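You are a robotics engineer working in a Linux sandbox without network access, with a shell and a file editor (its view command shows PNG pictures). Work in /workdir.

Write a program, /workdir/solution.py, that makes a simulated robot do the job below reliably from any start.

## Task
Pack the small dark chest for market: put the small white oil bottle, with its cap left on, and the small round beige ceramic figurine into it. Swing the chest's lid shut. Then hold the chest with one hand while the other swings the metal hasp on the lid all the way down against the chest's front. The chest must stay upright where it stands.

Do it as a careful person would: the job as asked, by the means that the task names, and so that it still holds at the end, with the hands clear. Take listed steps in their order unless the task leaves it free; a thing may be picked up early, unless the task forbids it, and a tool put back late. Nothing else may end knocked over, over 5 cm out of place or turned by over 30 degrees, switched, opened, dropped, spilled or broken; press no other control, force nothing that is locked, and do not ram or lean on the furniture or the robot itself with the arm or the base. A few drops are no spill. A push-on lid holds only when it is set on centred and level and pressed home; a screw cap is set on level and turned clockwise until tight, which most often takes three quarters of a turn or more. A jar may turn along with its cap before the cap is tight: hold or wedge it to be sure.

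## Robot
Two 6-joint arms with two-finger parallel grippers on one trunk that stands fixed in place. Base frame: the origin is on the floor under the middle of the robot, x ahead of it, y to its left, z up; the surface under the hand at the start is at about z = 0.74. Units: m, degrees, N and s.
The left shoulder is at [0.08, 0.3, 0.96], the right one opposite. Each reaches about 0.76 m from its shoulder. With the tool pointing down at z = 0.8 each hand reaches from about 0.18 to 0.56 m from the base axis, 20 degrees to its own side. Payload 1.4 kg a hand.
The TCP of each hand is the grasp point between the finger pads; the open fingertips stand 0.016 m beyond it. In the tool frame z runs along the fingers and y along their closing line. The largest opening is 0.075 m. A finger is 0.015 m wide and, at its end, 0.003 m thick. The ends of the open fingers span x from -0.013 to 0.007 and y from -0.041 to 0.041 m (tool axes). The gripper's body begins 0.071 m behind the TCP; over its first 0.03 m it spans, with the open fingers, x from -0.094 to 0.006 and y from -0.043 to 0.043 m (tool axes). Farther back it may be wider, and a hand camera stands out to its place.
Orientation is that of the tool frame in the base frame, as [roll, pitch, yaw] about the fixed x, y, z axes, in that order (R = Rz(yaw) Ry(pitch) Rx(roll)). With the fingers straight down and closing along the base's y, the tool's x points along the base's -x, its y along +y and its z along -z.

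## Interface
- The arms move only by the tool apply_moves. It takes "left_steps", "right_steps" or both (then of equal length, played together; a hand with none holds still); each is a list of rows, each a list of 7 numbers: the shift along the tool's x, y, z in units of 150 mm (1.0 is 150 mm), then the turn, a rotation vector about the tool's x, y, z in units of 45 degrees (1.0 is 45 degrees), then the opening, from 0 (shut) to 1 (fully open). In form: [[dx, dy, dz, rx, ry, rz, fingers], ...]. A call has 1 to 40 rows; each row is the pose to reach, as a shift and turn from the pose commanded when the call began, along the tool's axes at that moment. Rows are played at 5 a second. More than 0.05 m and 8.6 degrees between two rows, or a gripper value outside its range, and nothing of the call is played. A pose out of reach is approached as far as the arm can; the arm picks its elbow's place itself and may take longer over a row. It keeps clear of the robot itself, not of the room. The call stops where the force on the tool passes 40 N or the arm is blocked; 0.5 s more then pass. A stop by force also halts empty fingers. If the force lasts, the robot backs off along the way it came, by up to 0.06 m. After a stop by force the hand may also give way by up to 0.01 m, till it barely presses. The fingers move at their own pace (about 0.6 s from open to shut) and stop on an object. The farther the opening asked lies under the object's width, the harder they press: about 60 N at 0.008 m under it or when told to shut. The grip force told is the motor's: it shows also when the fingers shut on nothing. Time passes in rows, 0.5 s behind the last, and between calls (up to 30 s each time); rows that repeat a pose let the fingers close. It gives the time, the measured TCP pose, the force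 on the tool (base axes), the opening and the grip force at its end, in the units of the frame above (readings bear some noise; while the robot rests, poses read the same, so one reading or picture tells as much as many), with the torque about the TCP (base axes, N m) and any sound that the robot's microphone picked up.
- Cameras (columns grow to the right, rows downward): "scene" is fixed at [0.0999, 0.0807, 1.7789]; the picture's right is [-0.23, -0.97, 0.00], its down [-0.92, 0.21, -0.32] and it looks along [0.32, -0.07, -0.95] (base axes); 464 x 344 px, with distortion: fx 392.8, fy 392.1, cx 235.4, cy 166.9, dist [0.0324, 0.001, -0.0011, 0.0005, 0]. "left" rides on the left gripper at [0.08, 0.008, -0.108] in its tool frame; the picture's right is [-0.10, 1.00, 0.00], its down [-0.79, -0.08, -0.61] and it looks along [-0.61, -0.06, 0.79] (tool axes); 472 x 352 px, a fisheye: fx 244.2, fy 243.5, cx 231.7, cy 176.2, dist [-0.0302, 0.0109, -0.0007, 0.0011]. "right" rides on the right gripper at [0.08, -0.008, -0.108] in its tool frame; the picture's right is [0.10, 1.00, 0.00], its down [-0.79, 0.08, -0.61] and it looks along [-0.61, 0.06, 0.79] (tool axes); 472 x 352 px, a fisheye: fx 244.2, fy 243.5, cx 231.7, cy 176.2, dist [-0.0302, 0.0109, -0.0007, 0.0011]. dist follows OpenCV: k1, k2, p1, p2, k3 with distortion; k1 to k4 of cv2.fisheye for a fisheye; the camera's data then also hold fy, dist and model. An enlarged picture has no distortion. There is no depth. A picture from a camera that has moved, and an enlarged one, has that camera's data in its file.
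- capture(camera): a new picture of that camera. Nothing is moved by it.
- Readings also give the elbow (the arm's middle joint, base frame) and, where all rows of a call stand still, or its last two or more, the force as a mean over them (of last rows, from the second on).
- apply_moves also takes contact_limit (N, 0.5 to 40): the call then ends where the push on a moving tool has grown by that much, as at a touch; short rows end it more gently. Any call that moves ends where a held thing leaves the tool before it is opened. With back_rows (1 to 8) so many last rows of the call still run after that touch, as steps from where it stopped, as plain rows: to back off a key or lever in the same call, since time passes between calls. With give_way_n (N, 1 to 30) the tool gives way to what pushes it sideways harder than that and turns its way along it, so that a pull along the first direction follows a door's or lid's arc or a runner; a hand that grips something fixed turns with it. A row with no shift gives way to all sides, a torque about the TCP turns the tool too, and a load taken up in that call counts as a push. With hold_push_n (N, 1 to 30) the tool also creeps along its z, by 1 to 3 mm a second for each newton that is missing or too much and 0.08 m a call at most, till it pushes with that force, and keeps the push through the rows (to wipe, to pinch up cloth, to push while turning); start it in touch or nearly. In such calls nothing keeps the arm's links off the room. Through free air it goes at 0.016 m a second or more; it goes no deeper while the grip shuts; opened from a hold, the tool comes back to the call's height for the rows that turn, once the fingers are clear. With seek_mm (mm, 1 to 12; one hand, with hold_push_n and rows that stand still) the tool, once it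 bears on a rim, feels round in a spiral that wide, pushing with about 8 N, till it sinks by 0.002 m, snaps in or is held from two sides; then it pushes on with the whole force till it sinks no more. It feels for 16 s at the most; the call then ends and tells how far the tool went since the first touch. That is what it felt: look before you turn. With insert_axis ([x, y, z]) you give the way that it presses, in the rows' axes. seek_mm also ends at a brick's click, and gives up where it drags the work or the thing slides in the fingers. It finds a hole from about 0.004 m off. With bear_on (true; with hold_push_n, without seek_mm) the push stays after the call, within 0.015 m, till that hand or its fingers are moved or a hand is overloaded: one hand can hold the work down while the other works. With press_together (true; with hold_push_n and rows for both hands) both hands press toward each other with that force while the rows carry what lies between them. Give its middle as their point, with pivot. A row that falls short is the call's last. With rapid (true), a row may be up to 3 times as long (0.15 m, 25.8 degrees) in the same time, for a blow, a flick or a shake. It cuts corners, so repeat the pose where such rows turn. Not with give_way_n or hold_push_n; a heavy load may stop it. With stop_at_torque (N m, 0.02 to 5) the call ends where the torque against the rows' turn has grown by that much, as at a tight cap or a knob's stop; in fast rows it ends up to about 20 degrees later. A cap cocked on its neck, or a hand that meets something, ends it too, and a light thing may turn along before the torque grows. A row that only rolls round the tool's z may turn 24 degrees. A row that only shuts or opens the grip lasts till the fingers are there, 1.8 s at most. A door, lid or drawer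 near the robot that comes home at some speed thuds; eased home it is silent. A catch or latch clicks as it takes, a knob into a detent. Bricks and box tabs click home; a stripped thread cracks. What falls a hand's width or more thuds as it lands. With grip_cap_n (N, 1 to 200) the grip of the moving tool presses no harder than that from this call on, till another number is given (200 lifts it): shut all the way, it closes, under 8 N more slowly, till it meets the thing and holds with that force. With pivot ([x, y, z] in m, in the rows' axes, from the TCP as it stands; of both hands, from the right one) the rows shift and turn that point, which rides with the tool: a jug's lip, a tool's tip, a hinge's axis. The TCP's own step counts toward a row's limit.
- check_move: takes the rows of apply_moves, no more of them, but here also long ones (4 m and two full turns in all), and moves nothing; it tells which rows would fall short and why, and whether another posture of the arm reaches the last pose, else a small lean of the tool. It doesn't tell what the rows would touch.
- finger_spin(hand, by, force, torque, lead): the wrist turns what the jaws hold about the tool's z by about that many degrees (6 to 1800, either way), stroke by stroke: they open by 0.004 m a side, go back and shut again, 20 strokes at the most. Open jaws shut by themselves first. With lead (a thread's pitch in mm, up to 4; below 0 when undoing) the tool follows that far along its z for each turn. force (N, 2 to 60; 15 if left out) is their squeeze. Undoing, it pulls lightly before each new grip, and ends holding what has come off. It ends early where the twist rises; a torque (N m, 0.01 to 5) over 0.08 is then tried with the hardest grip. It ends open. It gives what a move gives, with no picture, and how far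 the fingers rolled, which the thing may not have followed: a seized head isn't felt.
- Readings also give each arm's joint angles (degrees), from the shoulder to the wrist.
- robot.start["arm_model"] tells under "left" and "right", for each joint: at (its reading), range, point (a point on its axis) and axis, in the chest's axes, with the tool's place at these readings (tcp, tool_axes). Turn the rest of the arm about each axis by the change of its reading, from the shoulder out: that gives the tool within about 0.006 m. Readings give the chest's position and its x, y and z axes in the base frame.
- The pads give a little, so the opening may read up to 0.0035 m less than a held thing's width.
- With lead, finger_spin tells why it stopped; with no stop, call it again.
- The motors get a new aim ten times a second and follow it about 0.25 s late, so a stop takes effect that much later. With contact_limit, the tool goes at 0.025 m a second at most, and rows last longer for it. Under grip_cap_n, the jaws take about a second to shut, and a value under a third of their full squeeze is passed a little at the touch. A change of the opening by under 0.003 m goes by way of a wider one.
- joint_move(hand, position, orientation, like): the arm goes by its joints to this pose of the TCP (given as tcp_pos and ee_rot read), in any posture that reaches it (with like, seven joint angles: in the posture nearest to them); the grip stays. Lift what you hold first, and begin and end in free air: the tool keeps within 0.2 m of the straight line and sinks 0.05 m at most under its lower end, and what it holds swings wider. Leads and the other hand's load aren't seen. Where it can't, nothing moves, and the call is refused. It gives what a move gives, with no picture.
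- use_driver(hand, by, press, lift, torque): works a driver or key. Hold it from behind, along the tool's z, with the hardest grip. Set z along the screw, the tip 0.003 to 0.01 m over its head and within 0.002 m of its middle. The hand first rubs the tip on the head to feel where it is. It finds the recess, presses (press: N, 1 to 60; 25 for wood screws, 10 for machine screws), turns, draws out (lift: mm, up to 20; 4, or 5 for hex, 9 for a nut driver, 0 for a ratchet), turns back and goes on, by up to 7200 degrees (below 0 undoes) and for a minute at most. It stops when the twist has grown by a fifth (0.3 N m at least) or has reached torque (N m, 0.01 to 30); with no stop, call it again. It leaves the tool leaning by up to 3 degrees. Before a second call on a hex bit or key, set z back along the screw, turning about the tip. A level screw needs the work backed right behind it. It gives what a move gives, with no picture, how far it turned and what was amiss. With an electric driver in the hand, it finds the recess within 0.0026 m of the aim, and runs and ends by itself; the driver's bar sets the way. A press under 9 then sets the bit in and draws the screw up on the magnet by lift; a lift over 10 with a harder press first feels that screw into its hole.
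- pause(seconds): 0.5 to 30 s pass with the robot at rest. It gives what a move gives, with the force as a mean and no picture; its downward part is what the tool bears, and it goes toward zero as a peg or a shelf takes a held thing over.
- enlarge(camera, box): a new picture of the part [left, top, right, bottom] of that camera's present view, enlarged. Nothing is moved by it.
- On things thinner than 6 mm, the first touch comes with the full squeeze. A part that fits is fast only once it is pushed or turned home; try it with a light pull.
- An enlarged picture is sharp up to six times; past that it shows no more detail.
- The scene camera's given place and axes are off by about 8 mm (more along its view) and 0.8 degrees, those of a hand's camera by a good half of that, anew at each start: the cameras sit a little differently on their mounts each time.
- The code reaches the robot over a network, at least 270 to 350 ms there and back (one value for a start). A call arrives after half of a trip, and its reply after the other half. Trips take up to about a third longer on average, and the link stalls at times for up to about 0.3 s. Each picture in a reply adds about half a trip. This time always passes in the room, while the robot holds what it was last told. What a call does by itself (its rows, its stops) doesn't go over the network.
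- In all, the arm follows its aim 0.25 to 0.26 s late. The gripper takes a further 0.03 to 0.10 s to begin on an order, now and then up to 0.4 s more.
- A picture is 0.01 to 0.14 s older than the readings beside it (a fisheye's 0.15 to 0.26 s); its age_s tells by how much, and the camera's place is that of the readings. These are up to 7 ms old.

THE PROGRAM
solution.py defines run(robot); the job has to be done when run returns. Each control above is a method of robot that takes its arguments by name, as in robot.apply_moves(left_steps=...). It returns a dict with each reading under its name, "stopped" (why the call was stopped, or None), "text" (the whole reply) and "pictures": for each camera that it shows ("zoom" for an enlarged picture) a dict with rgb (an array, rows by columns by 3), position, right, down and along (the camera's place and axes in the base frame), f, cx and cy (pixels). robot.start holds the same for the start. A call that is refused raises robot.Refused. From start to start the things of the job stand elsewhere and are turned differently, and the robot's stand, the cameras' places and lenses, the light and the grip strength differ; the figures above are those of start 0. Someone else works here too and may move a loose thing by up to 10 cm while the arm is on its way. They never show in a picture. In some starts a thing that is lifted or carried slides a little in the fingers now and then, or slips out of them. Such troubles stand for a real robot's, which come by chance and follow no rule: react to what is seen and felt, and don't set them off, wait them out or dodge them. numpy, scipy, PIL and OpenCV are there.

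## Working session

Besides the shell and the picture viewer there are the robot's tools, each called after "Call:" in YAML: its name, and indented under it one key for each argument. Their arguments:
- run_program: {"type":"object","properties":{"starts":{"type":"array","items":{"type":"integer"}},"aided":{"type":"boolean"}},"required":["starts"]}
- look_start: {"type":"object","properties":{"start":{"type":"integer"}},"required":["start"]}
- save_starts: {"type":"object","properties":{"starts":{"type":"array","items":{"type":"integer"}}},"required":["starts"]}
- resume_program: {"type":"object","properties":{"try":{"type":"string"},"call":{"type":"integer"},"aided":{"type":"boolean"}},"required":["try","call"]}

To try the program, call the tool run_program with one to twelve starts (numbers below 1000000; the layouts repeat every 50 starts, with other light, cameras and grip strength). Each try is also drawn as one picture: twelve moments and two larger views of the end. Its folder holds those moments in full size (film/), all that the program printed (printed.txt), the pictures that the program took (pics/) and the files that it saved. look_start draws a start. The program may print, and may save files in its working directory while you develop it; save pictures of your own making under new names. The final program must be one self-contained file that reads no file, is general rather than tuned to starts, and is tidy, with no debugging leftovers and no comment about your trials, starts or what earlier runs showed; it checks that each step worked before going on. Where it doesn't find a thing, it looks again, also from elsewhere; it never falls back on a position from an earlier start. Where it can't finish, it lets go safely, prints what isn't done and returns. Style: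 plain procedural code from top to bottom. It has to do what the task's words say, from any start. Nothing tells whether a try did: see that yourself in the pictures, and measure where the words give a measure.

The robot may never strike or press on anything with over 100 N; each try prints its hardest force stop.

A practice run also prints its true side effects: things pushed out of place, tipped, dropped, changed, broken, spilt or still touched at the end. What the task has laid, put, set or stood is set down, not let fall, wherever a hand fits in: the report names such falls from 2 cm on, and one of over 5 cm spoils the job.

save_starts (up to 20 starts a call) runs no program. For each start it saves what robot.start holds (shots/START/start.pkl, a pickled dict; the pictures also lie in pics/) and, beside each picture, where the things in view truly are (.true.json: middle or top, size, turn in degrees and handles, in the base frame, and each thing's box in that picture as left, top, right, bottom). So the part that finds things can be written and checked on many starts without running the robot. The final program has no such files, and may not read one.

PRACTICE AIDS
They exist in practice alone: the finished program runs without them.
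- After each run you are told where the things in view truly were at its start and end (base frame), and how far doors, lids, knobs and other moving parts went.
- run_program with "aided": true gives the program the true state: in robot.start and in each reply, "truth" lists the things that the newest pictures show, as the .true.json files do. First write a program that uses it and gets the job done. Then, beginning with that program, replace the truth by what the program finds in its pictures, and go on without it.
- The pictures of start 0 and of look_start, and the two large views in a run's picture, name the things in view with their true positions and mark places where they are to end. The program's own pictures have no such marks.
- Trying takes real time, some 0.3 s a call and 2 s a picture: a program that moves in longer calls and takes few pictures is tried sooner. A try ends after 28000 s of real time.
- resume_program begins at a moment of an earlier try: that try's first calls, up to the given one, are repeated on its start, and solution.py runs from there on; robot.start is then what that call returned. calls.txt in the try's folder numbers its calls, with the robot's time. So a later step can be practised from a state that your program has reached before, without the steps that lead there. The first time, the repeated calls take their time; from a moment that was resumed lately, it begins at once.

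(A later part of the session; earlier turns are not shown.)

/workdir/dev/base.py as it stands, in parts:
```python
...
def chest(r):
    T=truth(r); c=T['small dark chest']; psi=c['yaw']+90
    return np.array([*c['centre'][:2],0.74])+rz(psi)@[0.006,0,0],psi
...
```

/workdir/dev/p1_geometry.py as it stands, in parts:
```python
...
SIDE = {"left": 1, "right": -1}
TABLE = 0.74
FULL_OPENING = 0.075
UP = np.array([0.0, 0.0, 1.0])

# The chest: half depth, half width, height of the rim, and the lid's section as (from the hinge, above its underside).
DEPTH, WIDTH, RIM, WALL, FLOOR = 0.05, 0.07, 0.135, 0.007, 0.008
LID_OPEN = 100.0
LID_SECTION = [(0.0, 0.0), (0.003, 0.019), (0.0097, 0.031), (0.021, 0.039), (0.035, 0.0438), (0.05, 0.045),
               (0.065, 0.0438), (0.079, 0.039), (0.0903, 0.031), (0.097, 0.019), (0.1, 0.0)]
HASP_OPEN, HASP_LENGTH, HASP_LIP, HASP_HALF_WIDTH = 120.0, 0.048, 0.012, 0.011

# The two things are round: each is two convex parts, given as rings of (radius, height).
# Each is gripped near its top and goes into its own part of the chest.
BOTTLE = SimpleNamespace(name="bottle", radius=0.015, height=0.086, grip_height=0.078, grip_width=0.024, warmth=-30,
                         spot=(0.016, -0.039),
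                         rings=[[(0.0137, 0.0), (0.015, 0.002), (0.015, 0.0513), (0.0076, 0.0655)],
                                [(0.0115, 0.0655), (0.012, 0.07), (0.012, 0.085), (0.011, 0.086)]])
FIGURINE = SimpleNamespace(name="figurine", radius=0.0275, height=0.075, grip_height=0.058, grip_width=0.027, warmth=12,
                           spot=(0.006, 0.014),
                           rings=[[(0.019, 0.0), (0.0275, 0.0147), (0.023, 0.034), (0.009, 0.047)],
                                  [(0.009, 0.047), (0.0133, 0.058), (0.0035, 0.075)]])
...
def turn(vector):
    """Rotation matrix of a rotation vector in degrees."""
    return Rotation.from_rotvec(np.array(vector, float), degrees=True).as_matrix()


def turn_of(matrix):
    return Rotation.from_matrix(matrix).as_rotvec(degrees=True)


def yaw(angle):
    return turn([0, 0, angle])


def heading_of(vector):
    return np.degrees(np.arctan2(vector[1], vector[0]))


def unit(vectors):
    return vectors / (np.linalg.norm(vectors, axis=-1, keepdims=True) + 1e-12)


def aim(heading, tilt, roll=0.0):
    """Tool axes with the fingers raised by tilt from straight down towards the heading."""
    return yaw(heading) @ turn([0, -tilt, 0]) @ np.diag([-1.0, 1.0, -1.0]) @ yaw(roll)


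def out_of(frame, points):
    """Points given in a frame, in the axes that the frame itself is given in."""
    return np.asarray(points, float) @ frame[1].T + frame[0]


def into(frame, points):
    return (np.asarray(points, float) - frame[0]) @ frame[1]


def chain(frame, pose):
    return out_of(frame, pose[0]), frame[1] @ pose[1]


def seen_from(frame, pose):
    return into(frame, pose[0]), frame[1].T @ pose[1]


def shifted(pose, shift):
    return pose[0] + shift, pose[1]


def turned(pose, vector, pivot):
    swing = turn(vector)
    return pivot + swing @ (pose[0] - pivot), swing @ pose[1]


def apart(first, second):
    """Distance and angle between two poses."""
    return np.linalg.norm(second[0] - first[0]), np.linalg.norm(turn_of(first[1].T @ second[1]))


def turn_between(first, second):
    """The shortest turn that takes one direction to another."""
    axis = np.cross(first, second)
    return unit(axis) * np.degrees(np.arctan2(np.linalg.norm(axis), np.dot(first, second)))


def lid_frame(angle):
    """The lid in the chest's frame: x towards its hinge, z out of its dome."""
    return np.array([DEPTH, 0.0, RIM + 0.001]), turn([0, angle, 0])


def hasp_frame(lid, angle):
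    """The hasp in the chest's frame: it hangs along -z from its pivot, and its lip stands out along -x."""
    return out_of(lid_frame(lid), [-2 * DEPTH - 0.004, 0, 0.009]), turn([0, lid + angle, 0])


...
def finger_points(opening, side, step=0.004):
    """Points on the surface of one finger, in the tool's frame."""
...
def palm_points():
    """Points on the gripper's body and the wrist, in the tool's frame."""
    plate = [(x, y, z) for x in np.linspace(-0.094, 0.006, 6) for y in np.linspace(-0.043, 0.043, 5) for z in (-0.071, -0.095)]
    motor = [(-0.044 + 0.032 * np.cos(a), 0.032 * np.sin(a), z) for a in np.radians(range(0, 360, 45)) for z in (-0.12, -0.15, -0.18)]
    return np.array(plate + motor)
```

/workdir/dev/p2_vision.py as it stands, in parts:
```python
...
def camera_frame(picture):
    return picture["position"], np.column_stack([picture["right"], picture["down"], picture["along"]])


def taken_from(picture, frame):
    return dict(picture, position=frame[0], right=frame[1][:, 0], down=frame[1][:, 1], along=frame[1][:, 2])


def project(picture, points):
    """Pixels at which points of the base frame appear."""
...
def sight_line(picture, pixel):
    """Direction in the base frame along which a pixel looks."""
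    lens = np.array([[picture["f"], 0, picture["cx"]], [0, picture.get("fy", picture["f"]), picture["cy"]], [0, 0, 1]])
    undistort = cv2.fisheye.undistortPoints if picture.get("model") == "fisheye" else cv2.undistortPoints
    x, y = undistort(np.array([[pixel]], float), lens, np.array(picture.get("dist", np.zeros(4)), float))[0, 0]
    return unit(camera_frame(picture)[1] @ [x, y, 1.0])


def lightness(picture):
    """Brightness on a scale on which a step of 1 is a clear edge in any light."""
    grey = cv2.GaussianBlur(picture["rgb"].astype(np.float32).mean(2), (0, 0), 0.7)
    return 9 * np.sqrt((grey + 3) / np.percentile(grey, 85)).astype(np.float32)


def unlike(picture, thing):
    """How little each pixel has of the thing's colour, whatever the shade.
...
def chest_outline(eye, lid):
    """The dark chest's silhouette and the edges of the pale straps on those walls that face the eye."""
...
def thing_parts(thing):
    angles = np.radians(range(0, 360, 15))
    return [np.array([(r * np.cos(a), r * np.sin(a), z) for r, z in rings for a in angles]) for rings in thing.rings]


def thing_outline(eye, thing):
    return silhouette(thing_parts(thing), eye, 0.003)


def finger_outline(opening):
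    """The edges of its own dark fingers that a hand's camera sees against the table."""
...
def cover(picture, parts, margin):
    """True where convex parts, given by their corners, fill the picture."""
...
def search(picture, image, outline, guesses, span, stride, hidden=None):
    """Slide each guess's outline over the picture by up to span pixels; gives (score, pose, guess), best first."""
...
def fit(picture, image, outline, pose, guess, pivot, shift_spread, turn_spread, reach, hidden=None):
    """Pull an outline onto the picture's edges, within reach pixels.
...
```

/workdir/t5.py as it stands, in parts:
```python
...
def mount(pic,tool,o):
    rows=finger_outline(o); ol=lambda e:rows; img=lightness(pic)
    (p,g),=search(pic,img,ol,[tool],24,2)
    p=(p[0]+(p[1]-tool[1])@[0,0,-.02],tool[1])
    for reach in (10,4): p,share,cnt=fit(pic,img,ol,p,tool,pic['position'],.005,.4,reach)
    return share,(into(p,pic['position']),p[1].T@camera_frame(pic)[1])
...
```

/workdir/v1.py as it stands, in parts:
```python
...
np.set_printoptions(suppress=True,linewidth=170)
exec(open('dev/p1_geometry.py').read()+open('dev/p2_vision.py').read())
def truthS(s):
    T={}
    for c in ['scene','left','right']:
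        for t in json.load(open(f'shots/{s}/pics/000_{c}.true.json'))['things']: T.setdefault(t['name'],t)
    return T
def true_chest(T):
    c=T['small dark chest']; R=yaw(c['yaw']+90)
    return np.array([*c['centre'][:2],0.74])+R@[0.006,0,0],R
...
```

```bash
cd /workdir; cat >> dev/p2_vision.py <<'E'


def spots(image, radius):
    """Pixels at which the image has a dark spot of about this radius, the clearest first."""
    soft = cv2.GaussianBlur(image, (0, 0), 0.15 * radius)
    ring = [np.roll(soft, np.round(1.8 * radius * yaw(angle)[:2, 0]).astype(int), (0, 1)) for angle in range(0, 360, 24)]
    score = np.sort(ring, 0)[2] - cv2.GaussianBlur(image, (0, 0), 0.4 * radius)
    rows, columns = np.nonzero((score == cv2.dilate(score, np.ones((int(3 * radius),) * 2))) & (score > 0.6))
    return np.column_stack([columns, rows])[np.argsort(-score[rows, columns])]


def at_height(picture, direction, height):
    """Where a line of sight comes down to this height."""
    return picture["position"] + direction * (height - picture["position"][2]) / min(direction[2], -1e-3)


def stood_like(picture, pose, guess, middle):
    """The guess, moved at its own height until its middle is seen where the pose has it."""
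    point = out_of(guess, middle)
    return shifted(guess, at_height(picture, out_of(pose, middle) - picture["position"], point[2]) - point)
E
cat > dev/p3_arms.py <<'E'


# ---------------------------------------------------------------- the arms

class Setback(Exception):
    """A step did not work out; the text says what was seen or felt."""


def joints_for(hand, pose):
    """Swing, shoulder, elbow bend, wrist pitch, wrist yaw and roll for a pose; out of reach, the elbow is straight."""
    wrist = out_of(pose, WRIST_IN_TOOL) - ARM_BASE * [1, SIDE[hand], 1]
    axes = yaw(-heading_of(wrist)) @ pose[1]
    pitch, sideways = np.degrees([np.arctan2(axes[0, 2], axes[2, 2]) % (2 * np.pi), np.arcsin(np.clip(axes[1, 2], -1, 1))])
    out = np.hypot(*wrist[:2]) - SHOULDER - LINKS[2] * np.sin(np.radians(pitch))
    up = wrist[2] - LINKS[2] * np.cos(np.radians(pitch))
    bend = np.arccos(np.clip((out ** 2 + up ** 2 - LINKS[0] ** 2 - LINKS[1] ** 2) / (2 * LINKS[0] * LINKS[1]), -1, 1))
    shoulder, bend = np.degrees([np.arctan2(out, up) - np.arctan2(LINKS[1] * np.sin(bend), LINKS[0] + LINKS[1] * np.cos(bend)), bend])
    roll = heading_of(turn([sideways, 0, 0]) @ turn([0, -pitch, 0]) @ axes[:, 0])
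    return np.array([heading_of(wrist), shoulder, bend, pitch - shoulder - bend, sideways, roll])


def pose_for(hand, joints):
    pitches = np.cumsum(joints[1:4])
    reach = [SHOULDER + np.sin(np.radians(pitches)) @ LINKS, 0, np.cos(np.radians(pitches)) @ LINKS]
    axes = yaw(joints[0]) @ turn([0, pitches[2], 0]) @ turn([-joints[4], 0, 0]) @ yaw(joints[5])
    return ARM_BASE * [1, SIDE[hand], 1] + yaw(joints[0]) @ reach - axes @ WRIST_IN_TOOL, axes


def read_pose(reading, hand):
    return np.array(reading[hand + "_tcp_pos"], float), Rotation.from_euler("xyz", reading[hand + "_ee_rot"], degrees=True).as_matrix()


def true_pose(rig, hand):
    """The hand's reading, corrected by how far off its camera last found it."""
    (position, axes), (shift, swing) = read_pose(rig.reading, hand), rig.drift[hand]
    return position + shift, axes @ swing


def joints_to_read(rig, hand, pose):
    shift, swing = rig.drift[hand]
    return joints_for(hand, (pose[0] - shift, pose[1] @ swing.T))


def strain(rig, hand, pose):
    """A cost that grows as a pose brings any joint near its limit."""
    joints = joints_to_read(rig, hand, pose)
    room = np.minimum(joints - LOWEST, HIGHEST - joints)
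    return 0.08 * np.exp(-room / 6).sum() + (room.min() < 0)


def within_reach(rig, hand, pose):
    """The pose, with the fingers raised or lowered about their closing line as far as the arm needs to reach it."""
    leans = range(-20, 50, 2)
    poses = [(pose[0], pose[1] @ turn([0, -lean, 0])) for lean in leans]
    return poses[np.argmin([strain(rig, hand, leaning) + 0.002 * abs(lean) for lean, leaning in zip(leans, poses)])]


def in_steps(paths, step, angle):
    """Paths of equal length, cut alike into steps no longer than given, without their first poses."""
    steps = {hand: [] for hand in paths}
    for legs in zip(*(zip(path, path[1:]) for path in paths.values())):
        count = max(1, int(np.ceil(max(max(np.divide(apart(*leg), (step, angle))) for leg in legs))))
        for hand, (start, end) in zip(paths, legs):
            swing = turn_of(start[1].T @ end[1])
            steps[hand] += [(start[0] + part * (end[0] - start[0]), start[1] @ turn(part * swing)) for part in np.arange(1, count + 1) / count]
    return steps


def against_friction(rig, hand, poses):
    """Commands for these poses, with each joint led ahead by what it trails in the direction in which it turns."""
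    joints = joints_for(hand, read_pose(rig.reading, hand))
    lead = np.clip(joints_for(hand, rig.command[hand]) - joints, -TRAIL - 1, TRAIL + 1)
    commands = [rig.command[hand]]
    for pose in poses:
        before, joints = joints, np.clip(joints_to_read(rig, hand, pose), LOWEST, HIGHEST)
        lead = np.clip(lead + 3 * (joints - before), np.minimum(lead, -TRAIL), np.maximum(lead, TRAIL))
        commands.append(pose_for(hand, joints + lead))
    return commands


def play(rig, commands, **options):
    """Send commands, one per row; any stop of the arms is a setback."""
    had = {hand: rig.command[hand] for hand in commands}
    rows = {hand + "_steps": [[*shift / 0.15, *turn_of(axes) / 45, rig.opening[hand] / FULL_OPENING]
                              for shift, axes in (seen_from(had[hand], pose) for pose in poses)] for hand, poses in commands.items()}
    rig.reading = rig.robot.apply_moves(**{name: np.array(steps).tolist() for name, steps in rows.items()}, **options)
    for hand, poses in commands.items():
        rig.command[hand] = read_pose(rig.reading, hand) if rig.reading["stopped"] else poses[-1]
    if rig.reading["stopped"]:
        raise Setback("the move was stopped: " + str(rig.reading["stopped"]))


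def move(rig, paths, step=FAST):
    """Move one hand or both along straight legs, by about step in each row."""
    poses = in_steps({hand: [true_pose(rig, hand)] + path for hand, path in paths.items()}, step, 220 * step)
    commands = in_steps({hand: against_friction(rig, hand, poses[hand]) for hand in paths}, 0.048, 8.4)
    for first in range(0, len(next(iter(commands.values()))), 38):
        play(rig, {hand: part + part[-1:] for hand in paths for part in [commands[hand][first:first + 38]]})


def go(rig, hand, path, step=FAST, tolerance=0.004):
    """Move one hand, then make up for what it is still short of the last pose."""
    move(rig, {hand: path}, step)
    for _ in range(3):
        distance, angle = apart(true_pose(rig, hand), path[-1])
        if distance < tolerance and angle < 600 * tolerance:
            break
        move(rig, {hand: path[-1:]}, SLOW)
    note('go', hand, (true_pose(rig, hand)[0] - path[-1][0]) * 1000, apart(true_pose(rig, hand), path[-1])[1], _)  # DEV


def set_fingers(rig, hand, opening, **options):
    rig.opening[hand] = min(opening, FULL_OPENING)
    play(rig, {hand: [rig.command[hand]] * 6}, **options)
    return rig.reading[hand + "_opening"]


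def route(rig, hand, goal, height):
    """A way to the goal that rises to this height and keeps in front of the open lid."""
    ends = [seen_from(rig.chest, pose) for pose in (true_pose(rig, hand), goal)]
    raised = [(np.maximum(position, [-9, -9, height]), axes) for position, axes in ends]
    in_front = [(np.minimum(position, [-0.03, 9, 9]), axes) for position, axes in raised]
    if abs(ends[0][0][1] - ends[1][0][1]) < 0.03:
        in_front = []
    return [within_reach(rig, hand, chain(rig.chest, pose)) for pose in (raised[0], *in_front, raised[1])] + [goal]


def rest_pose(hand):
    """Out of the scene camera's view, high over the table."""
    return np.array([0.22, 0.52 * SIDE[hand], TABLE + 0.22]), aim(45 * SIDE[hand], 20)


def rest(rig, hand):
    if apart(true_pose(rig, hand), rest_pose(hand))[0] > 0.05:
        move(rig, {hand: route(rig, hand, rest_pose(hand), 0.22)})
E
cat > dev/p4_look.py <<'E'


# ---------------------------------------------------------------- looking

def as_truly_taken(rig, camera, picture, reading):
    """A picture whose camera was placed by this reading, with that camera put where it now truly is."""
    if camera == "scene":
        return picture
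    in_tool = chain(rig.mount[camera], seen_from(read_pose(reading, camera), camera_frame(picture)))
    return taken_from(picture, chain(true_pose(rig, camera), in_tool))


def whole_view(rig, camera):
    return as_truly_taken(rig, camera, rig.robot.capture(camera=camera)["pictures"][camera], rig.reading)


def close_view(rig, camera, centre, radius):
    lens = as_truly_taken(rig, camera, rig.robot.start["pictures"][camera], rig.robot.start)
    size = np.array(lens["rgb"].shape[1::-1])
    half = min(lens["f"] * np.arctan2(radius, np.linalg.norm(centre - lens["position"])), size[1] / 2 - 1)
    middle = np.clip(project(lens, centre), half, size - half)
    box = [int(edge) for edge in (*(middle - half), *(middle + half))]
    return as_truly_taken(rig, camera, rig.robot.enlarge(camera=camera, box=box)["pictures"]["zoom"], rig.reading)


def behind_hand(rig, camera, picture, also=()):
    """What a hand itself hides from its camera."""
    if camera == "scene":
        return None
    opening = rig.reading[camera + "_opening"]
    parts = [finger_points(opening, 1), finger_points(opening, -1), palm_points(), *also]
    return cover(picture, [out_of(true_pose(rig, camera), part) for part in parts], 0.8)


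def calibrate(rig, hand):
    """Find how the hand's camera sits on its mount from where it sees the open fingers against the table."""
    side, best = SIDE[hand], 0.0
    outline = finger_outline(FULL_OPENING)
    for place in (None, (-0.02, 0.24 * side, 0.22), (0.0, 0.3 * side, 0.2), (-0.04, 0.17 * side, 0.22)):
        if place is None:
            picture, tool = rig.robot.start["pictures"][hand], read_pose(rig.robot.start, hand)
        else:
            view = within_reach(rig, hand, chain(rig.chest, (np.array(place), aim(10 * side, 5))))
            move(rig, {hand: route(rig, hand, view, 0.22)})
            picture, tool = rig.robot.capture(camera=hand)["pictures"][hand], read_pose(rig.reading, hand)
        image = lightness(picture)
        _, pose, _ = search(picture, image, lambda eye: outline, [tool], 24, 2)[0]
        pose = shifted(tool, out_of(pose, [0, 0, -0.02]) - out_of(tool, [0, 0, -0.02]))
        for reach in (10, 4):
            pose, share, _ = fit(picture, image, lambda eye: outline, pose, tool, picture["position"], 0.005, 0.4, reach)
        note('mount', hand, seen_from(pose, tool)[0] * 1000, share)  # DEV
        if share > best:
            best, rig.mount[hand] = share, seen_from(pose, tool)
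        if best > 0.88:
            break
    rest(rig, hand)
    if best < 0.6:
        raise Setback(f"the {hand} camera does not make out its fingers")


def find_chest(rig):
    """Locate the chest with the scene camera: near where it was last seen, else anywhere in front of the robot."""
    def outline(eye):
        return chest_outline(eye, rig.lid)

    def best_fit(picture, guesses, span, stride):
        image = lightness(picture)
        poses = [stood_like(picture, pose, guess, [0, 0, 0.1]) for _, pose, guess in search(picture, image, outline, guesses, span, stride)[:4]]
        fits = [fit(picture, image, outline, pose, pose, pose[0], (0.02, 0.02, 0.015), (0.8, 0.8, 10), 2 * stride) for pose in poses]
        (position, axes), share, _ = max(fits, key=lambda result: result[2])
        return (np.array([*position[:2], TABLE]), yaw(heading_of(axes[:, 0]))), share

    for attempt in range(3):
        guess = rig.chest
        if guess is None or attempt:
            picture = whole_view(rig, "scene")
            guesses = [(np.array([x, y, TABLE]), yaw(angle)) for x in (0.38, 0.58) for y in (-0.2, 0.0, 0.2) for angle in range(-60, 61, 10)]
            guess, _ = best_fit(picture, guesses, int(0.12 * picture["f"]), 2)
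        pose, share = best_fit(close_view(rig, "scene", out_of(guess, [0.02, 0, 0.1]), 0.15), [guess], 24, 4)
        note('scene chest', pose[0], heading_of(pose[1][:, 0]), share)  # DEV
        if share > 0.55:
            rig.chest = pose
            return
    raise Setback("the chest is not to be seen")


def sight_chest(rig, hand):
    """Correct the hand's readings by where its camera sees the chest. Tells whether it did see it."""
    def outline(eye):
        return chest_outline(eye, rig.lid)

    picture, tool = whole_view(rig, hand), true_pose(rig, hand)
    load = [out_of(rig.load.pose, part) for part in thing_parts(rig.load.thing)] if rig.load and rig.load.hand == hand else []
    image, hidden, eye = lightness(picture), behind_hand(rig, hand, picture, load), picture["position"]
    guesses = [turned(rig.chest, roll * unit(rig.chest[0] + 0.1 * UP - eye), eye) for roll in (-4, 0, 4)]
    poses = [rig.chest] + [pose for _, pose, _ in search(picture, image, outline, guesses, 48, 3, hidden)]
    fits = [fit(picture, image, outline, pose, rig.chest, tool[0], 0.012, 4, 8, hidden) for pose in poses]
    pose, share, hits = max(fits, key=lambda result: result[2])
    tool, read = chain(rig.chest, seen_from(pose, tool)), read_pose(rig.reading, hand)
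    distance, angle = apart(read, tool)
    note('sight chest', hand, (tool[0] - true_pose(rig, hand)[0]) * 1000, turn_of(tool[1] @ true_pose(rig, hand)[1].T), share, hits)  # DEV
    show(picture, outline, pose, hidden)  # DEV
    if share < 0.4 or hits < 45 or distance > 0.07 or angle > 14:
        return False
    rig.drift[hand] = tool[0] - read[0], read[1].T @ tool[1]
    return True


def must_sight_chest(rig, hand):
    if not sight_chest(rig, hand):
        raise Setback(f"the {hand} camera does not see the chest where it should be")


def sight_thing(rig, camera, thing, guesses, leeway, depth_spread, turn_spread):
    """The thing's pose in a close view, within about leeway of one of the guesses, or None if it is not there."""
    def outline(eye):
        return thing_outline(eye, thing)

    middle = [0, 0, thing.height / 2]
    centre = np.mean([out_of(guess, middle) for guess in guesses], 0)
    picture = close_view(rig, camera, centre, 0.055 + leeway)
    image, hidden = unlike(picture, thing), behind_hand(rig, camera, picture)
    span = int(leeway * picture["f"] / np.linalg.norm(centre - picture["position"]))
    fits = [(None, 0.0, 0)]
    for _, pose, guess in search(picture, image, outline, guesses, span, 3, hidden)[:4]:
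        for reach in (12, 5):
            pose, share, hits = fit(picture, image, outline, pose, guess, out_of(guess, middle), (leeway, leeway, depth_spread), turn_spread, reach, hidden)
        fits.append((pose, share, hits))
    pose, share, hits = max(fits, key=lambda result: result[1] * result[2])
    note('sight', thing.name, camera, None if pose is None else (pose[0] * 1000, pose[1][:, 2]), share, hits)  # DEV
    show(picture, outline, pose, hidden)  # DEV
    return pose if share > 0.33 and hits > 16 else None


def resting_poses(thing, picture, pixel):
    """The ways in which the thing can rest on the table with its coloured mark at this pixel: upright first."""
    lying = [(np.array([0, 0, thing.lying[0]]), yaw(angle) @ turn([0, thing.lying[1], 0])) for angle in range(0, 360, 20)]
    poses = []
    for pose in [(np.zeros(3), np.eye(3))] + lying:
        mark = out_of(pose, [0, 0, thing.mark[1]])
        poses.append(shifted(pose, at_height(picture, sight_line(picture, pixel), TABLE + mark[2]) - mark + TABLE * UP))
    return poses


def look_for(rig, camera, thing):
    """The thing's pose on the table as one camera sees it, or None."""
    picture = whole_view(rig, camera)
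    distance = picture["position"][2] - TABLE - thing.mark[1]
    checked = 0
    for pixel in spots(unlike(picture, thing), thing.mark[0] * picture["f"] / distance):
        guesses = resting_poses(thing, picture, pixel)
        x, y, _ = into(rig.chest, guesses[0][0])
        if 0.2 < guesses[0][0][0] < 0.8 and np.hypot(x, y) < 0.45 and (abs(x) > DEPTH or abs(y) > WIDTH) and checked < 6:
            checked += 1
            pose = sight_thing(rig, camera, thing, guesses, 0.02, 0.012, (1, 1, 8))
            if pose is not None:
                return pose
    return None


def find_thing(rig, thing):
    """Look for the thing with the scene camera, then with each hand's camera from a few places."""
    pose = look_for(rig, "scene", thing)
    for hand, x, y in [(hand, x, y * side) for x, y in ((-0.1, 0.17), (0.0, 0.26)) for hand, side in SIDE.items()]:
        if pose is not None:
            break
        view = within_reach(rig, hand, chain(rig.chest, (np.array([x, y, 0.22]), aim(0, 5))))
        move(rig, {hand: route(rig, hand, view, 0.22)})
        sight_chest(rig, hand)
        pose = look_for(rig, hand, thing)
        rest(rig, hand)
    if pose is None:
        raise Setback(f"the {thing.name} is not to be seen on the table")
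    return shifted(pose, (TABLE - min(out_of(pose, np.vstack(thing_parts(thing)))[:, 2])) * UP)
E
cat > dev/p5_plan.py <<'E'


# ---------------------------------------------------------------- choosing grips and places

def overlap(rig, points, margin, apart_from):
    """How far sets of points (in the chest's frame) would have to rise to clear the table, the open chest and the other thing.

    Whatever stands there is taken as wider by the margin.
    """
    x, y, z = np.moveaxis(points, -1, 0)
    beside = abs(y) < WIDTH + margin
    hollow = (abs(x) < DEPTH - WALL - margin) & (abs(y) < WIDTH - WALL - margin)
    height = np.where(hollow, FLOOR, RIM * (beside & (abs(x) < DEPTH + margin)))
    lid = RIM + (x - DEPTH + margin) / np.tan(np.radians(LID_OPEN - 90))
    lid = np.minimum(lid, np.where(abs(y) < HASP_HALF_WIDTH + margin, 0.285, 0.237))
    height = np.where(beside & (x > DEPTH - margin) & (x < 0.115 + margin), lid, height)
    for thing, pose in rig.seen.values():
        if thing is not apart_from:
            pose = seen_from(rig.chest, pose)
            radii, levels = np.vstack(thing.rings).T
            for level in np.linspace(0.015, thing.height, 6):
                centre, radius = out_of(pose, [0, 0, level]), np.interp(level - 0.007, levels, radii)
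                near = np.hypot(x - centre[0], y - centre[1]) < radius + margin
                height = np.where(near, np.maximum(height, centre[2] + radius * np.hypot(*pose[1][:2, 2])), height)
    return (height - z).max(-1)


def hand_points(opening):
    camera = [(x, y, z) for x in (0.065, 0.1) for y in (-0.025, 0.025) for z in (-0.095, -0.135)]
    return np.vstack([finger_points(opening, 1), finger_points(opening, -1), palm_points(), camera])


def plan_release(rig, hand, thing, held, opening):
    """The tool's pose in which a thing held like this comes nearest to standing on the chest's floor, with a cost."""
    body = out_of(held, np.vstack(thing_parts(thing))[::2])
    points = np.vstack([hand_points(opening + RELEASE), body])
    upright = turn(turn_between(aim(0, 30) @ held[1][:, 2], UP)) @ aim(0, 30)
    shifts = np.array([(x, y, 0) for x in np.arange(-0.016, 0.009, 0.004) for y in np.arange(-0.004, 0.009, 0.004)])
    best = np.inf, None
    for heading in (0, -5, 5, -10, 10, *range(20, 91, 14), *range(-20, -91, -14)):
        for lean in (0, -4, 4):
            axes = yaw(heading) @ turn([0, -lean, 0]) @ upright
            middle = axes @ out_of(held, [0, 0, thing.height / 2])
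            position = np.array([*thing.spot - middle[:2], FLOOR - (body @ axes.T)[:, 2].min()])
            cost = 0.0006 * abs(lean) + strain(rig, hand, chain(rig.chest, (position + 0.01 * UP, axes)))
            if cost < best[0]:
                placed = out_of((position, axes), points) + shifts[:, None]
                falls = [np.maximum(overlap(rig, placed, margin, thing), 0) for margin in (0.0025, 0.006)]
                costs = cost + 0.7 * falls[0] + 0.3 * falls[1] + 0.3 * np.linalg.norm(shifts, axis=1)
                choice = costs.argmin()
                if costs[choice] < best[0]:
                    best = costs[choice], chain(rig.chest, (position + shifts[choice] + falls[0][choice] * UP, axes))
    return best


def grip_on(thing, place, heading, tilt):
    axes = aim(heading, tilt)
    return out_of(place, [0, 0, thing.grip_height]) - axes @ PADS, axes


def plan_grip(rig, thing, place, hands):
    """The hand and the pose with which the thing is best picked up, given how it has to go into the chest."""
    points = hand_points(thing.grip_width + CLEARANCE)
    options = []
    for hand in hands:
        outward = heading_of(place[0] - ARM_BASE * [1, SIDE[hand], 1])
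        for tilt in range(25, 56, 5):
            release_cost, _ = plan_release(rig, hand, thing, seen_from(grip_on(thing, place, 0, tilt), place), thing.grip_width)
            for swing in range(-75, 76, 15):
                grip = grip_on(thing, place, outward + swing, tilt)
                placed = into(rig.chest, out_of(grip, points))
                crowding = sum(cost * (overlap(rig, placed, margin, thing) > 0) for margin, cost in ((0.004, 0.5), (0.012, 0.02), (0.025, 0.005)))
                options.append((release_cost + strain(rig, hand, grip) + crowding + 0.00005 * abs(swing), hand, grip))
    cost, hand, grip = min(options, key=lambda option: option[0])
    note('plan grip', thing.name, hand, cost, joints_to_read(rig, hand, grip), heading_of(grip[1][:, 2]), np.degrees(np.arccos(-grip[1][2, 2])))  # DEV
    if cost > 0.5:
        raise Setback(f"no hand can get at the {thing.name}")
    return hand, grip


def easiest(rig, hand, path_for, headings, tilts):
    """Of the paths for these headings (turned towards the other arm) and tilts, the one that suits the arm best; earlier ones are preferred."""
    options = []
    for rank, heading in enumerate(headings):
        for order, tilt in enumerate(tilts):
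            path = [chain(rig.chest, pose) for pose in path_for(SIDE[hand], aim(-SIDE[hand] * heading, tilt))]
            options.append((max(strain(rig, hand, pose) for pose in path) + 0.004 * (rank + order), path))
    return min(options, key=lambda option: option[0])


def pushing_lid(side, axes):
    """A fingertip on the back of the lid, beside the hasp, pushes it over."""
    points = [out_of(lid_frame(angle), [-0.075, 0.05 * side, 0.043]) for angle in LID_ANGLES]
    points[0] = points[0] + [0.02, 0, 0]
    return [(point - axes @ [0, 0, 0.01], axes) for point in points]


def lowering_lid(side, axes):
    """A fingertip under the raised hasp goes ahead of the pushed lid, takes its weight and lets it down."""
    angles = [*np.minimum(LID_ANGLES - 9, 70), *range(40, -11, -5)]
    points = [out_of(hasp_frame(angle, HASP_OPEN), [0.002, -0.002 * side, -0.04]) for angle in angles]
    return [(point - axes @ TIP, axes) for point in points]


def holding_chest(side, axes):
    """Open fingers over the chest's top back corner: one lies against the back wall, the other on the lid."""
    axes = min((axes @ yaw(roll) for roll in range(-90, 91, 2)), key=lambda rolled: abs(rolled[:, 0] @ unit(np.array([-0.048, 0, 0.059]))))
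    fingers = sorted((finger_points(FULL_OPENING, finger) @ axes.T for finger in (1, -1)), key=lambda points: points[:, 2].mean())
    position = np.array([DEPTH, side * (WIDTH - 0.025), RIM]) - fingers[0][np.argmin(side * fingers[0][:, 1])]
    along, above = np.array(LID_SECTION).T
    for _ in range(2):
        lower, upper = (points[abs(points[:, 1]) < WIDTH] for points in (fingers[0] + position, fingers[1] + position))
        position[0] += DEPTH - lower[:, 0].min()
        position[2] += (RIM + 0.001 + np.interp(DEPTH - upper[:, 0], along, above) - upper[:, 2]).max()
    return [(position + shift, axes) for shift in ([0.025, 0.06 * side, 0.025], [0.02, 0, 0.02], [-0.002, 0, 0], [-0.003, 0, -0.015])]


def swinging_hasp(side, axes):
    """A fingertip comes down on the hasp from above and leads it most of the way round its pivot."""
    points = [out_of(hasp_frame(0, angle), [-0.003, 0, -0.036]) for angle in range(125, 19, -15)]
    return [(point - axes @ TIP, axes) for point in [points[0] + [0, 0, 0.035]] + points]


def pressing_hasp(side, axes):
    """The finger's slanted edge pushes the hasp's lip straight at the chest's front."""
    lip = out_of(hasp_frame(0, 0), [-HASP_LIP, 0, -HASP_LENGTH])
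    return [(lip + shift - axes @ [-0.014, 0, 0.007], axes) for shift in ([-0.045, 0, 0.02], [-0.04, 0, 0], [0.003, 0, 0])]


def plan_closing(rig, front, back):
    """The cost and the paths for shutting the lid and the hasp with one hand in front of the chest and the other at its back."""
    plans = {"push": easiest(rig, back, pushing_lid, (65, 75, 55, 45), (70, 80, 60, 90, 50)),
             "hold": easiest(rig, back, holding_chest, (70, 80, 60, 50, 40), (80, 90, 70, 60)),
             "lower": easiest(rig, front, lowering_lid, (35, 25, 45, 55), (75, 85, 65)),
             "swing": easiest(rig, front, swinging_hasp, (35, 25, 45, 55), (50, 60, 70, 40)),
             "press": easiest(rig, front, pressing_hasp, (35, 25, 45, 55), (55, 62, 70, 50))}
    return SimpleNamespace(cost=sum(cost for cost, _ in plans.values()), front=front, back=back,
                           costs={name: round(cost, 3) for name, (cost, _) in plans.items()},  # DEV
                           **{name: path for name, (_, path) in plans.items()})
E
python3 - <<'E'
s=open('/workdir/dev/p1_geometry.py').read()
s=s.replace('''UP = np.array([0.0, 0.0, 1.0])
''','''UP = np.array([0.0, 0.0, 1.0])

# An arm: its links, the limits of its six joints, and how far each joint trails its command through friction.
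ARM_BASE, SHOULDER, LINKS = np.array([0.06, 0.3, 0.9602]), 0.02, np.array([0.2639, 0.2523, 0.0741])
WRIST_IN_TOOL = np.array([-0.044, 0.0, -0.166])
LOWEST, HIGHEST = np.array([-145, -85, 12, -72, -86, -116]), np.array([145, 115, 159, 100, 86, 116])
TRAIL = np.array([0.17, 0.5, 0.48, 0.38, 0.32, 0.27])
FAST, CARRY, SLOW = 0.03, 0.018, 0.006

# A hand: where the pads take a thing, the fingertip's leading corner, and how much wider than a thing the fingers open.
PADS, TIP = np.array([-0.003, 0.0, 0.005]), np.array([-0.004, 0.0, 0.016])
CLEARANCE, RELEASE, GRIP_FORCE = 0.026, 0.007, 30
''')
s=s.replace('''LID_OPEN = 100.0
''','''LID_OPEN = 100.0
LID_ANGLES = np.arange(100.0, 54, -5)
''')
s=s.replace('''spot=(0.016, -0.039),''','''mark=(0.014, 0.078), lying=(0.015, 90), spot=np.array([0.016, -0.039]),''')
s=s.replace('''spot=(0.006, 0.014),''','''mark=(0.026, 0.025), lying=(0.03, 103), spot=np.array([0.006, 0.012]),''')
open('/workdir/dev/p1_geometry.py','w').write(s)
s=open('/workdir/v1.py').read()
s=s.replace("exec(open('dev/p1_geometry.py').read()+open('dev/p2_vision.py').read())","""exec(''.join(open(f).read() for f in sorted(glob.glob('dev/p[0-9]_*.py'))))
NOTES=[]
def note(*a): NOTES.append(a)
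def show(*a): pass""")
open('/workdir/v1.py','w').write(s)
E
cat > t13.py <<'E'
from v1 import *
def mkrig(C):
    return SimpleNamespace(chest=C,lid=100,drift={h:(np.zeros(3),np.eye(3)) for h in SIDE},seen={},load=None)
def ht(C,R): z=C[1].T@R[:,2]; return '%3.0f/%2.0f'%(heading_of(z),np.degrees(np.arccos(-z[2])))
if __name__=='__main__':
 for s in (map(int,sys.argv[1:]) if sys.argv[1:] else range(40)):
    T=truthS(s); C=true_chest(T); rig=mkrig(C); line='%2d %s'%(s,C[0][:2].round(2)); t0=time.time()
    for th,nm in((BOTTLE,'small oil bottle'),(FIGURINE,'cream hen figurine')): rig.seen[th.name]=(th,(np.array([*T[nm]['centre'][:2],TABLE]),np.eye(3)))
    for th in(BOTTLE,FIGURINE):
        P=rig.seen[th.name][1]
        h,g=plan_grip(rig,th,P,SIDE); held=seen_from(g,P); c,rel=plan_release(rig,h,th,held,th.grip_width)
        Q=chain(rel,held); rig.seen[th.name]=(th,Q)
        line+=' | %s %s c%.3f b%2.0f put %s at %s b%2.0f'%(h[0],ht(C,g[1]),NOTES[-1][3],NOTES[-1][4][2],ht(C,rel[1]),(into(C,Q[0])*1000-[0,0,8]).round().astype(int),joints_for(h,rel)[2])
    A,B=plan_closing(rig,'right','left'),plan_closing(rig,'left','right'); p=min(A,B,key=lambda p:p.cost)
    print(line,'|',p.front[0],'%.3f %.3f'%(A.cost,B.cost),' '.join(ht(C,getattr(p,k)[1][1]) for k in('push','hold','lower','swing','press')),'%.0fs'%(time.time()-t0))
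E
python3 t13.py
```

```text
 0 [0.43 0.1 ] | l -26/30 c0.008 b56 put -90/30 at [  0 -39   0] b79 | l   1/30 c0.015 b130 put   0/30 at [ 2 12 10] b100 | r 0.014 0.050 -65/70 -70/70  35/75  35/50  35/55 8s
 1 [0.43 0.13] | l -23/30 c0.008 b56 put -90/30 at [  0 -39   0] b84 | l   6/30 c0.015 b98 put   0/30 at [ 2 12 10] b105 | r 0.014 0.066 -65/70 -70/70  35/75  35/50  35/55 7s
 2 [ 0.41 -0.05] | r  14/25 c0.009 b121 put  90/21 at [  0 -34   1] b83 | l -22/40 c0.023 b110 put   5/36 at [ 7 20 15] b75 | l 0.029 0.009  65/70  70/80 -35/75 -35/50 -35/55 11s
 3 [0.42 0.01] | r  83/25 c0.011 b108 put  90/21 at [  0 -34   1] b73 | r  65/40 c0.023 b55 put   5/36 at [ 7 20 15] b76 | r 0.010 0.017 -65/70 -70/80  35/75  35/50  35/55 12s
 4 [ 0.43 -0.03] | r  23/25 c0.009 b117 put  90/21 at [  0 -34   1] b76 | r  67/40 c0.023 b65 put   5/36 at [ 7 16 15] b85 | l 0.014 0.008  65/70  70/80 -35/75 -35/50 -35/55 11s
 5 [ 0.49 -0.02] | r  25/25 c0.009 b97 put  90/21 at [  0 -34   1] b51 | l -76/40 c0.026 b68 put   5/36 at [ 7 20 15] b66 | l 0.007 0.004  65/70  70/80 -35/75 -35/50 -35/55 10s
 6 [0.44 0.03] | l  67/45 c0.019 b49 put -20/45 at [ 20 -31   9] b99 | l  24/40 c0.016 b57 put  -0/36 at [ 7 16 13] b94 | l 0.043 0.014  65/70  70/70 -35/75 -35/50 -35/55 7s
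 7 [ 0.45 -0.05] | r  13/25 c0.009 b112 put  90/21 at [  0 -34   1] b72 | l -19/40 c0.023 b117 put   5/36 at [ 7 20 15] b67 | l 0.017 0.008  65/70  70/80 -35/75 -35/50 -35/55 7s
 8 [0.41 0.14] | l -38/25 c0.007 b85 put -90/25 at [  0 -31   0] b88 | l  24/40 c0.019 b138 put  -0/36 at [ 3 16 15] b115 | r 0.016 0.075 -65/70 -70/60  35/75  35/50  35/55 8s
 9 [0.48 0.  ] | r  50/45 c0.015 b112 put -20/45 at [ 20 -31   9] b61 | l   2/30 c0.016 b108 put  -0/30 at [ 2 12 10] b71 | l 0.012 0.007  65/70  70/80 -35/75 -35/50 -35/55 9s
10 [0.51 0.05] | r  60/45 c0.016 b90 put -20/45 at [ 20 -31   9] b55 | l -30/30 c0.016 b121 put  -0/30 at [ 2 16 10] b66 | r 0.002 0.014 -65/70 -70/80  35/75  35/50  35/55 7s
11 [0.44 0.05] | l -51/25 c0.007 b52 put -90/25 at [  0 -31   0] b68 | l  -6/40 c0.016 b112 put   0/36 at [ 7 16 13] b94 | r 0.008 0.020 -65/70 -70/80  35/75  35/50  35/55 7s
12 [ 0.52 -0.09] | r   5/25 c0.012 b94 put  90/21 at [  0 -34   1] b47 | r  48/45 c0.032 b34 put   5/41 at [ 7 20 26] b80 | r 0.009 0.011 -65/70 -70/80  35/75  35/50  35/55 7s
13 [0.56 0.05] | l -28/40 c0.015 b41 put -76/44 at [ 13 -38   6] b46 | l  -8/30 c0.017 b129 put   0/30 at [ 2 16 10] b54 | l 0.009 0.008  65/80  70/80 -35/75 -35/50 -35/55 7s
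14 [ 0.42 -0.08] | r  85/25 c0.013 b104 put  90/21 at [  0 -34   1] b82 | r  47/40 c0.023 b91 put   5/36 at [ 7 20 15] b101 | l 0.054 0.013  65/70  70/70 -35/75 -35/50 -35/55 10s
15 [0.42 0.16] | l -44/25 c0.007 b87 put -90/25 at [  0 -31   0] b88 | l  19/40 c0.018 b135 put   0/36 at [ 7 16 13] b114 | r 0.015 0.085 -65/70 -70/60  35/75  35/50  35/55 11s
16 [ 0.48 -0.03] | r  38/45 c0.015 b116 put -20/45 at [ 20 -31   9] b83 | r  42/30 c0.016 b83 put   0/30 at [ 2 12 10] b72 | r 0.010 0.013 -65/70 -70/80  35/75  35/50  35/55 17s
17 [0.52 0.03] | r  29/45 c0.014 b97 put -20/45 at [ 20 -31   9] b44 | l  -2/30 c0.016 b92 put   0/30 at [ 2 16 10] b64 | l 0.012 0.004  65/70  70/80 -35/75 -35/50 -35/55 15s
18 [0.54 0.02] | r  23/45 c0.015 b103 put -20/45 at [ 20 -31   9] b34 | l  -3/30 c0.016 b117 put   0/30 at [ 2 16 10] b54 | l 0.015 0.002  65/70  70/80 -35/75 -35/50 -35/55 9s
19 [ 0.45 -0.07] | r   8/25 c0.009 b106 put  90/21 at [  0 -34   1] b72 | l -43/40 c0.023 b126 put   5/36 at [ 7 20 15] b58 | l 0.024 0.012  65/70  60/80 -35/75 -35/50 -35/55 9s
20 [0.52 0.16] | l -40/30 c0.009 b57 put -90/30 at [  0 -39   0] b52 | l   9/30 c0.015 b120 put   0/30 at [ 2 12 10] b81 | r 0.015 0.019 -65/70 -50/80  35/75  35/50  35/55 9s
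21 [ 0.44 -0.  ] | r  19/25 c0.009 b115 put  90/21 at [  0 -34   1] b69 | r  61/40 c0.023 b59 put  -0/36 at [ 7 16 13] b73 | r 0.009 0.012 -65/70 -70/80  35/75  35/50  35/55 6s
22 [ 0.47 -0.08] | r   7/25 c0.009 b108 put  90/21 at [  0 -34   1] b68 | l -41/40 c0.023 b120 put   5/36 at [ 7 20 15] b48 | l 0.018 0.011  65/70  70/80 -35/75 -35/50 -35/55 6s
23 [ 0.45 -0.05] | r  13/25 c0.009 b112 put  90/21 at [  0 -34   1] b72 | l -16/40 c0.023 b105 put   5/36 at [ 7 20 15] b67 | l 0.017 0.008  65/70  70/80 -35/75 -35/50 -35/55 10s
24 [ 0.5  -0.03] | r  28/30 c0.013 b88 put  90/26 at [  0 -34   2] b51 | l -10/40 c0.023 b115 put   5/36 at [ 7 20 15] b58 | r 0.006 0.007 -65/70 -70/80  35/75  35/50  35/55 10s
25 [0.47 0.2 ] | l -32/25 c0.007 b82 put -90/25 at [  0 -31   0] b73 | l  -3/40 c0.017 b112 put   0/36 at [ 7 16 13] b105 | r 0.022 0.033 -65/70 -40/80  35/75  35/50  35/55 8s
26 [0.41 0.1 ] | l -49/30 c0.007 b52 put -90/30 at [  0 -39   0] b88 | l   5/30 c0.015 b104 put   0/30 at [ 2 12 10] b105 | r 0.012 0.077 -65/70 -70/70  35/75  35/50  35/55 8s
27 [0.44 0.02] | r  14/25 c0.009 b104 put  90/21 at [  0 -34   1] b60 | l -17/40 c0.023 b126 put   5/36 at [ 7 20 15] b87 | r 0.008 0.013 -65/70 -70/80  35/75  35/50  35/55 10s
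28 [0.42 0.04] | l -53/25 c0.007 b51 put -90/25 at [  0 -31   0] b71 | r  64/40 c0.017 b43 put   5/36 at [ 7 16 15] b72 | r 0.008 0.020 -65/70 -70/80  35/75  35/50  35/55 7s
29 [0.47 0.18] | l -38/25 c0.007 b80 put -90/25 at [  0 -31   0] b74 | l  18/40 c0.016 b104 put   0/36 at [ 3 16 15] b105 | r 0.016 0.042 -65/70 -70/70  35/75  35/50  35/55 8s
30 [ 0.52 -0.04] | r  -1/45 c0.014 b118 put -20/45 at [ 20 -31   9] b72 | r  44/30 c0.016 b71 put  -0/30 at [ 2 16 10] b59 | r 0.004 0.012 -65/70 -70/80  35/75  35/50  35/55 9s
31 [0.58 0.05] | l -26/45 c0.015 b43 put -20/45 at [ 20 -31   9] b58 | l -20/40 c0.017 b119 put   0/36 at [ 7 16 13] b51 | r 0.012 0.015 -65/80 -70/80  35/75  35/50  35/55 7s
32 [0.54 0.06] | l  -5/40 c0.013 b45 put -90/40 at [  0 -39   0] b47 | l -11/30 c0.015 b101 put  -0/30 at [ 2 12 10] b60 | r 0.003 0.012 -65/70 -70/80  35/75  35/50  35/55 6s
33 [0.61 0.05] | l -24/50 c0.020 b37 put -20/46 at [ 13 -30  13] b45 | l  -3/40 c0.022 b103 put   0/36 at [ 3 16 15] b35 | r 0.026 0.034 -45/80 -60/80  35/75  35/50  35/55 4s
34 [0.47 0.06] | l -48/30 c0.007 b57 put -90/30 at [  0 -39   0] b62 | l  -2/30 c0.015 b98 put   0/30 at [ 2 12 10] b83 | r 0.008 0.015 -65/70 -70/80  35/75  35/50  35/55 5s
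35 [0.58 0.  ] | r  15/45 c0.015 b97 put -20/45 at [ 20 -31   9] b31 | l -16/40 c0.019 b105 put   0/36 at [ 3 16 15] b35 | r 0.016 0.016 -65/80 -70/80  35/75  35/50  35/55 4s
36 [0.39 0.13] | l -59/25 c0.007 b72 put -90/25 at [  0 -31   0] b97 | l -86/40 c0.021 b86 put   5/36 at [ 7 20 15] b116 | r 0.012 0.090 -65/70 -70/70  35/75  35/50  35/55 5s
37 [0.58 0.  ] | r  15/45 c0.015 b99 put -20/45 at [ 20 -31   9] b35 | l  -4/40 c0.018 b106 put   0/36 at [ 7 16 13] b36 | r 0.011 0.011 -65/80 -70/80  35/75  35/50  35/55 4s
38 [0.47 0.09] | l -29/30 c0.008 b46 put -90/30 at [  0 -39   0] b66 | l  -8/30 c0.015 b113 put  -0/30 at [ 2 12 10] b87 | r 0.010 0.019 -65/70 -70/80  35/75  35/50  35/55 5s
39 [0.53 0.05] | l -29/40 c0.014 b50 put -76/44 at [ 13 -38   6] b56 | l  -8/35 c0.016 b116 put   0/31 at [-1 16 11] b63 | l 0.006 0.005  65/70  70/80 -35/75 -35/50 -35/55 4s
```

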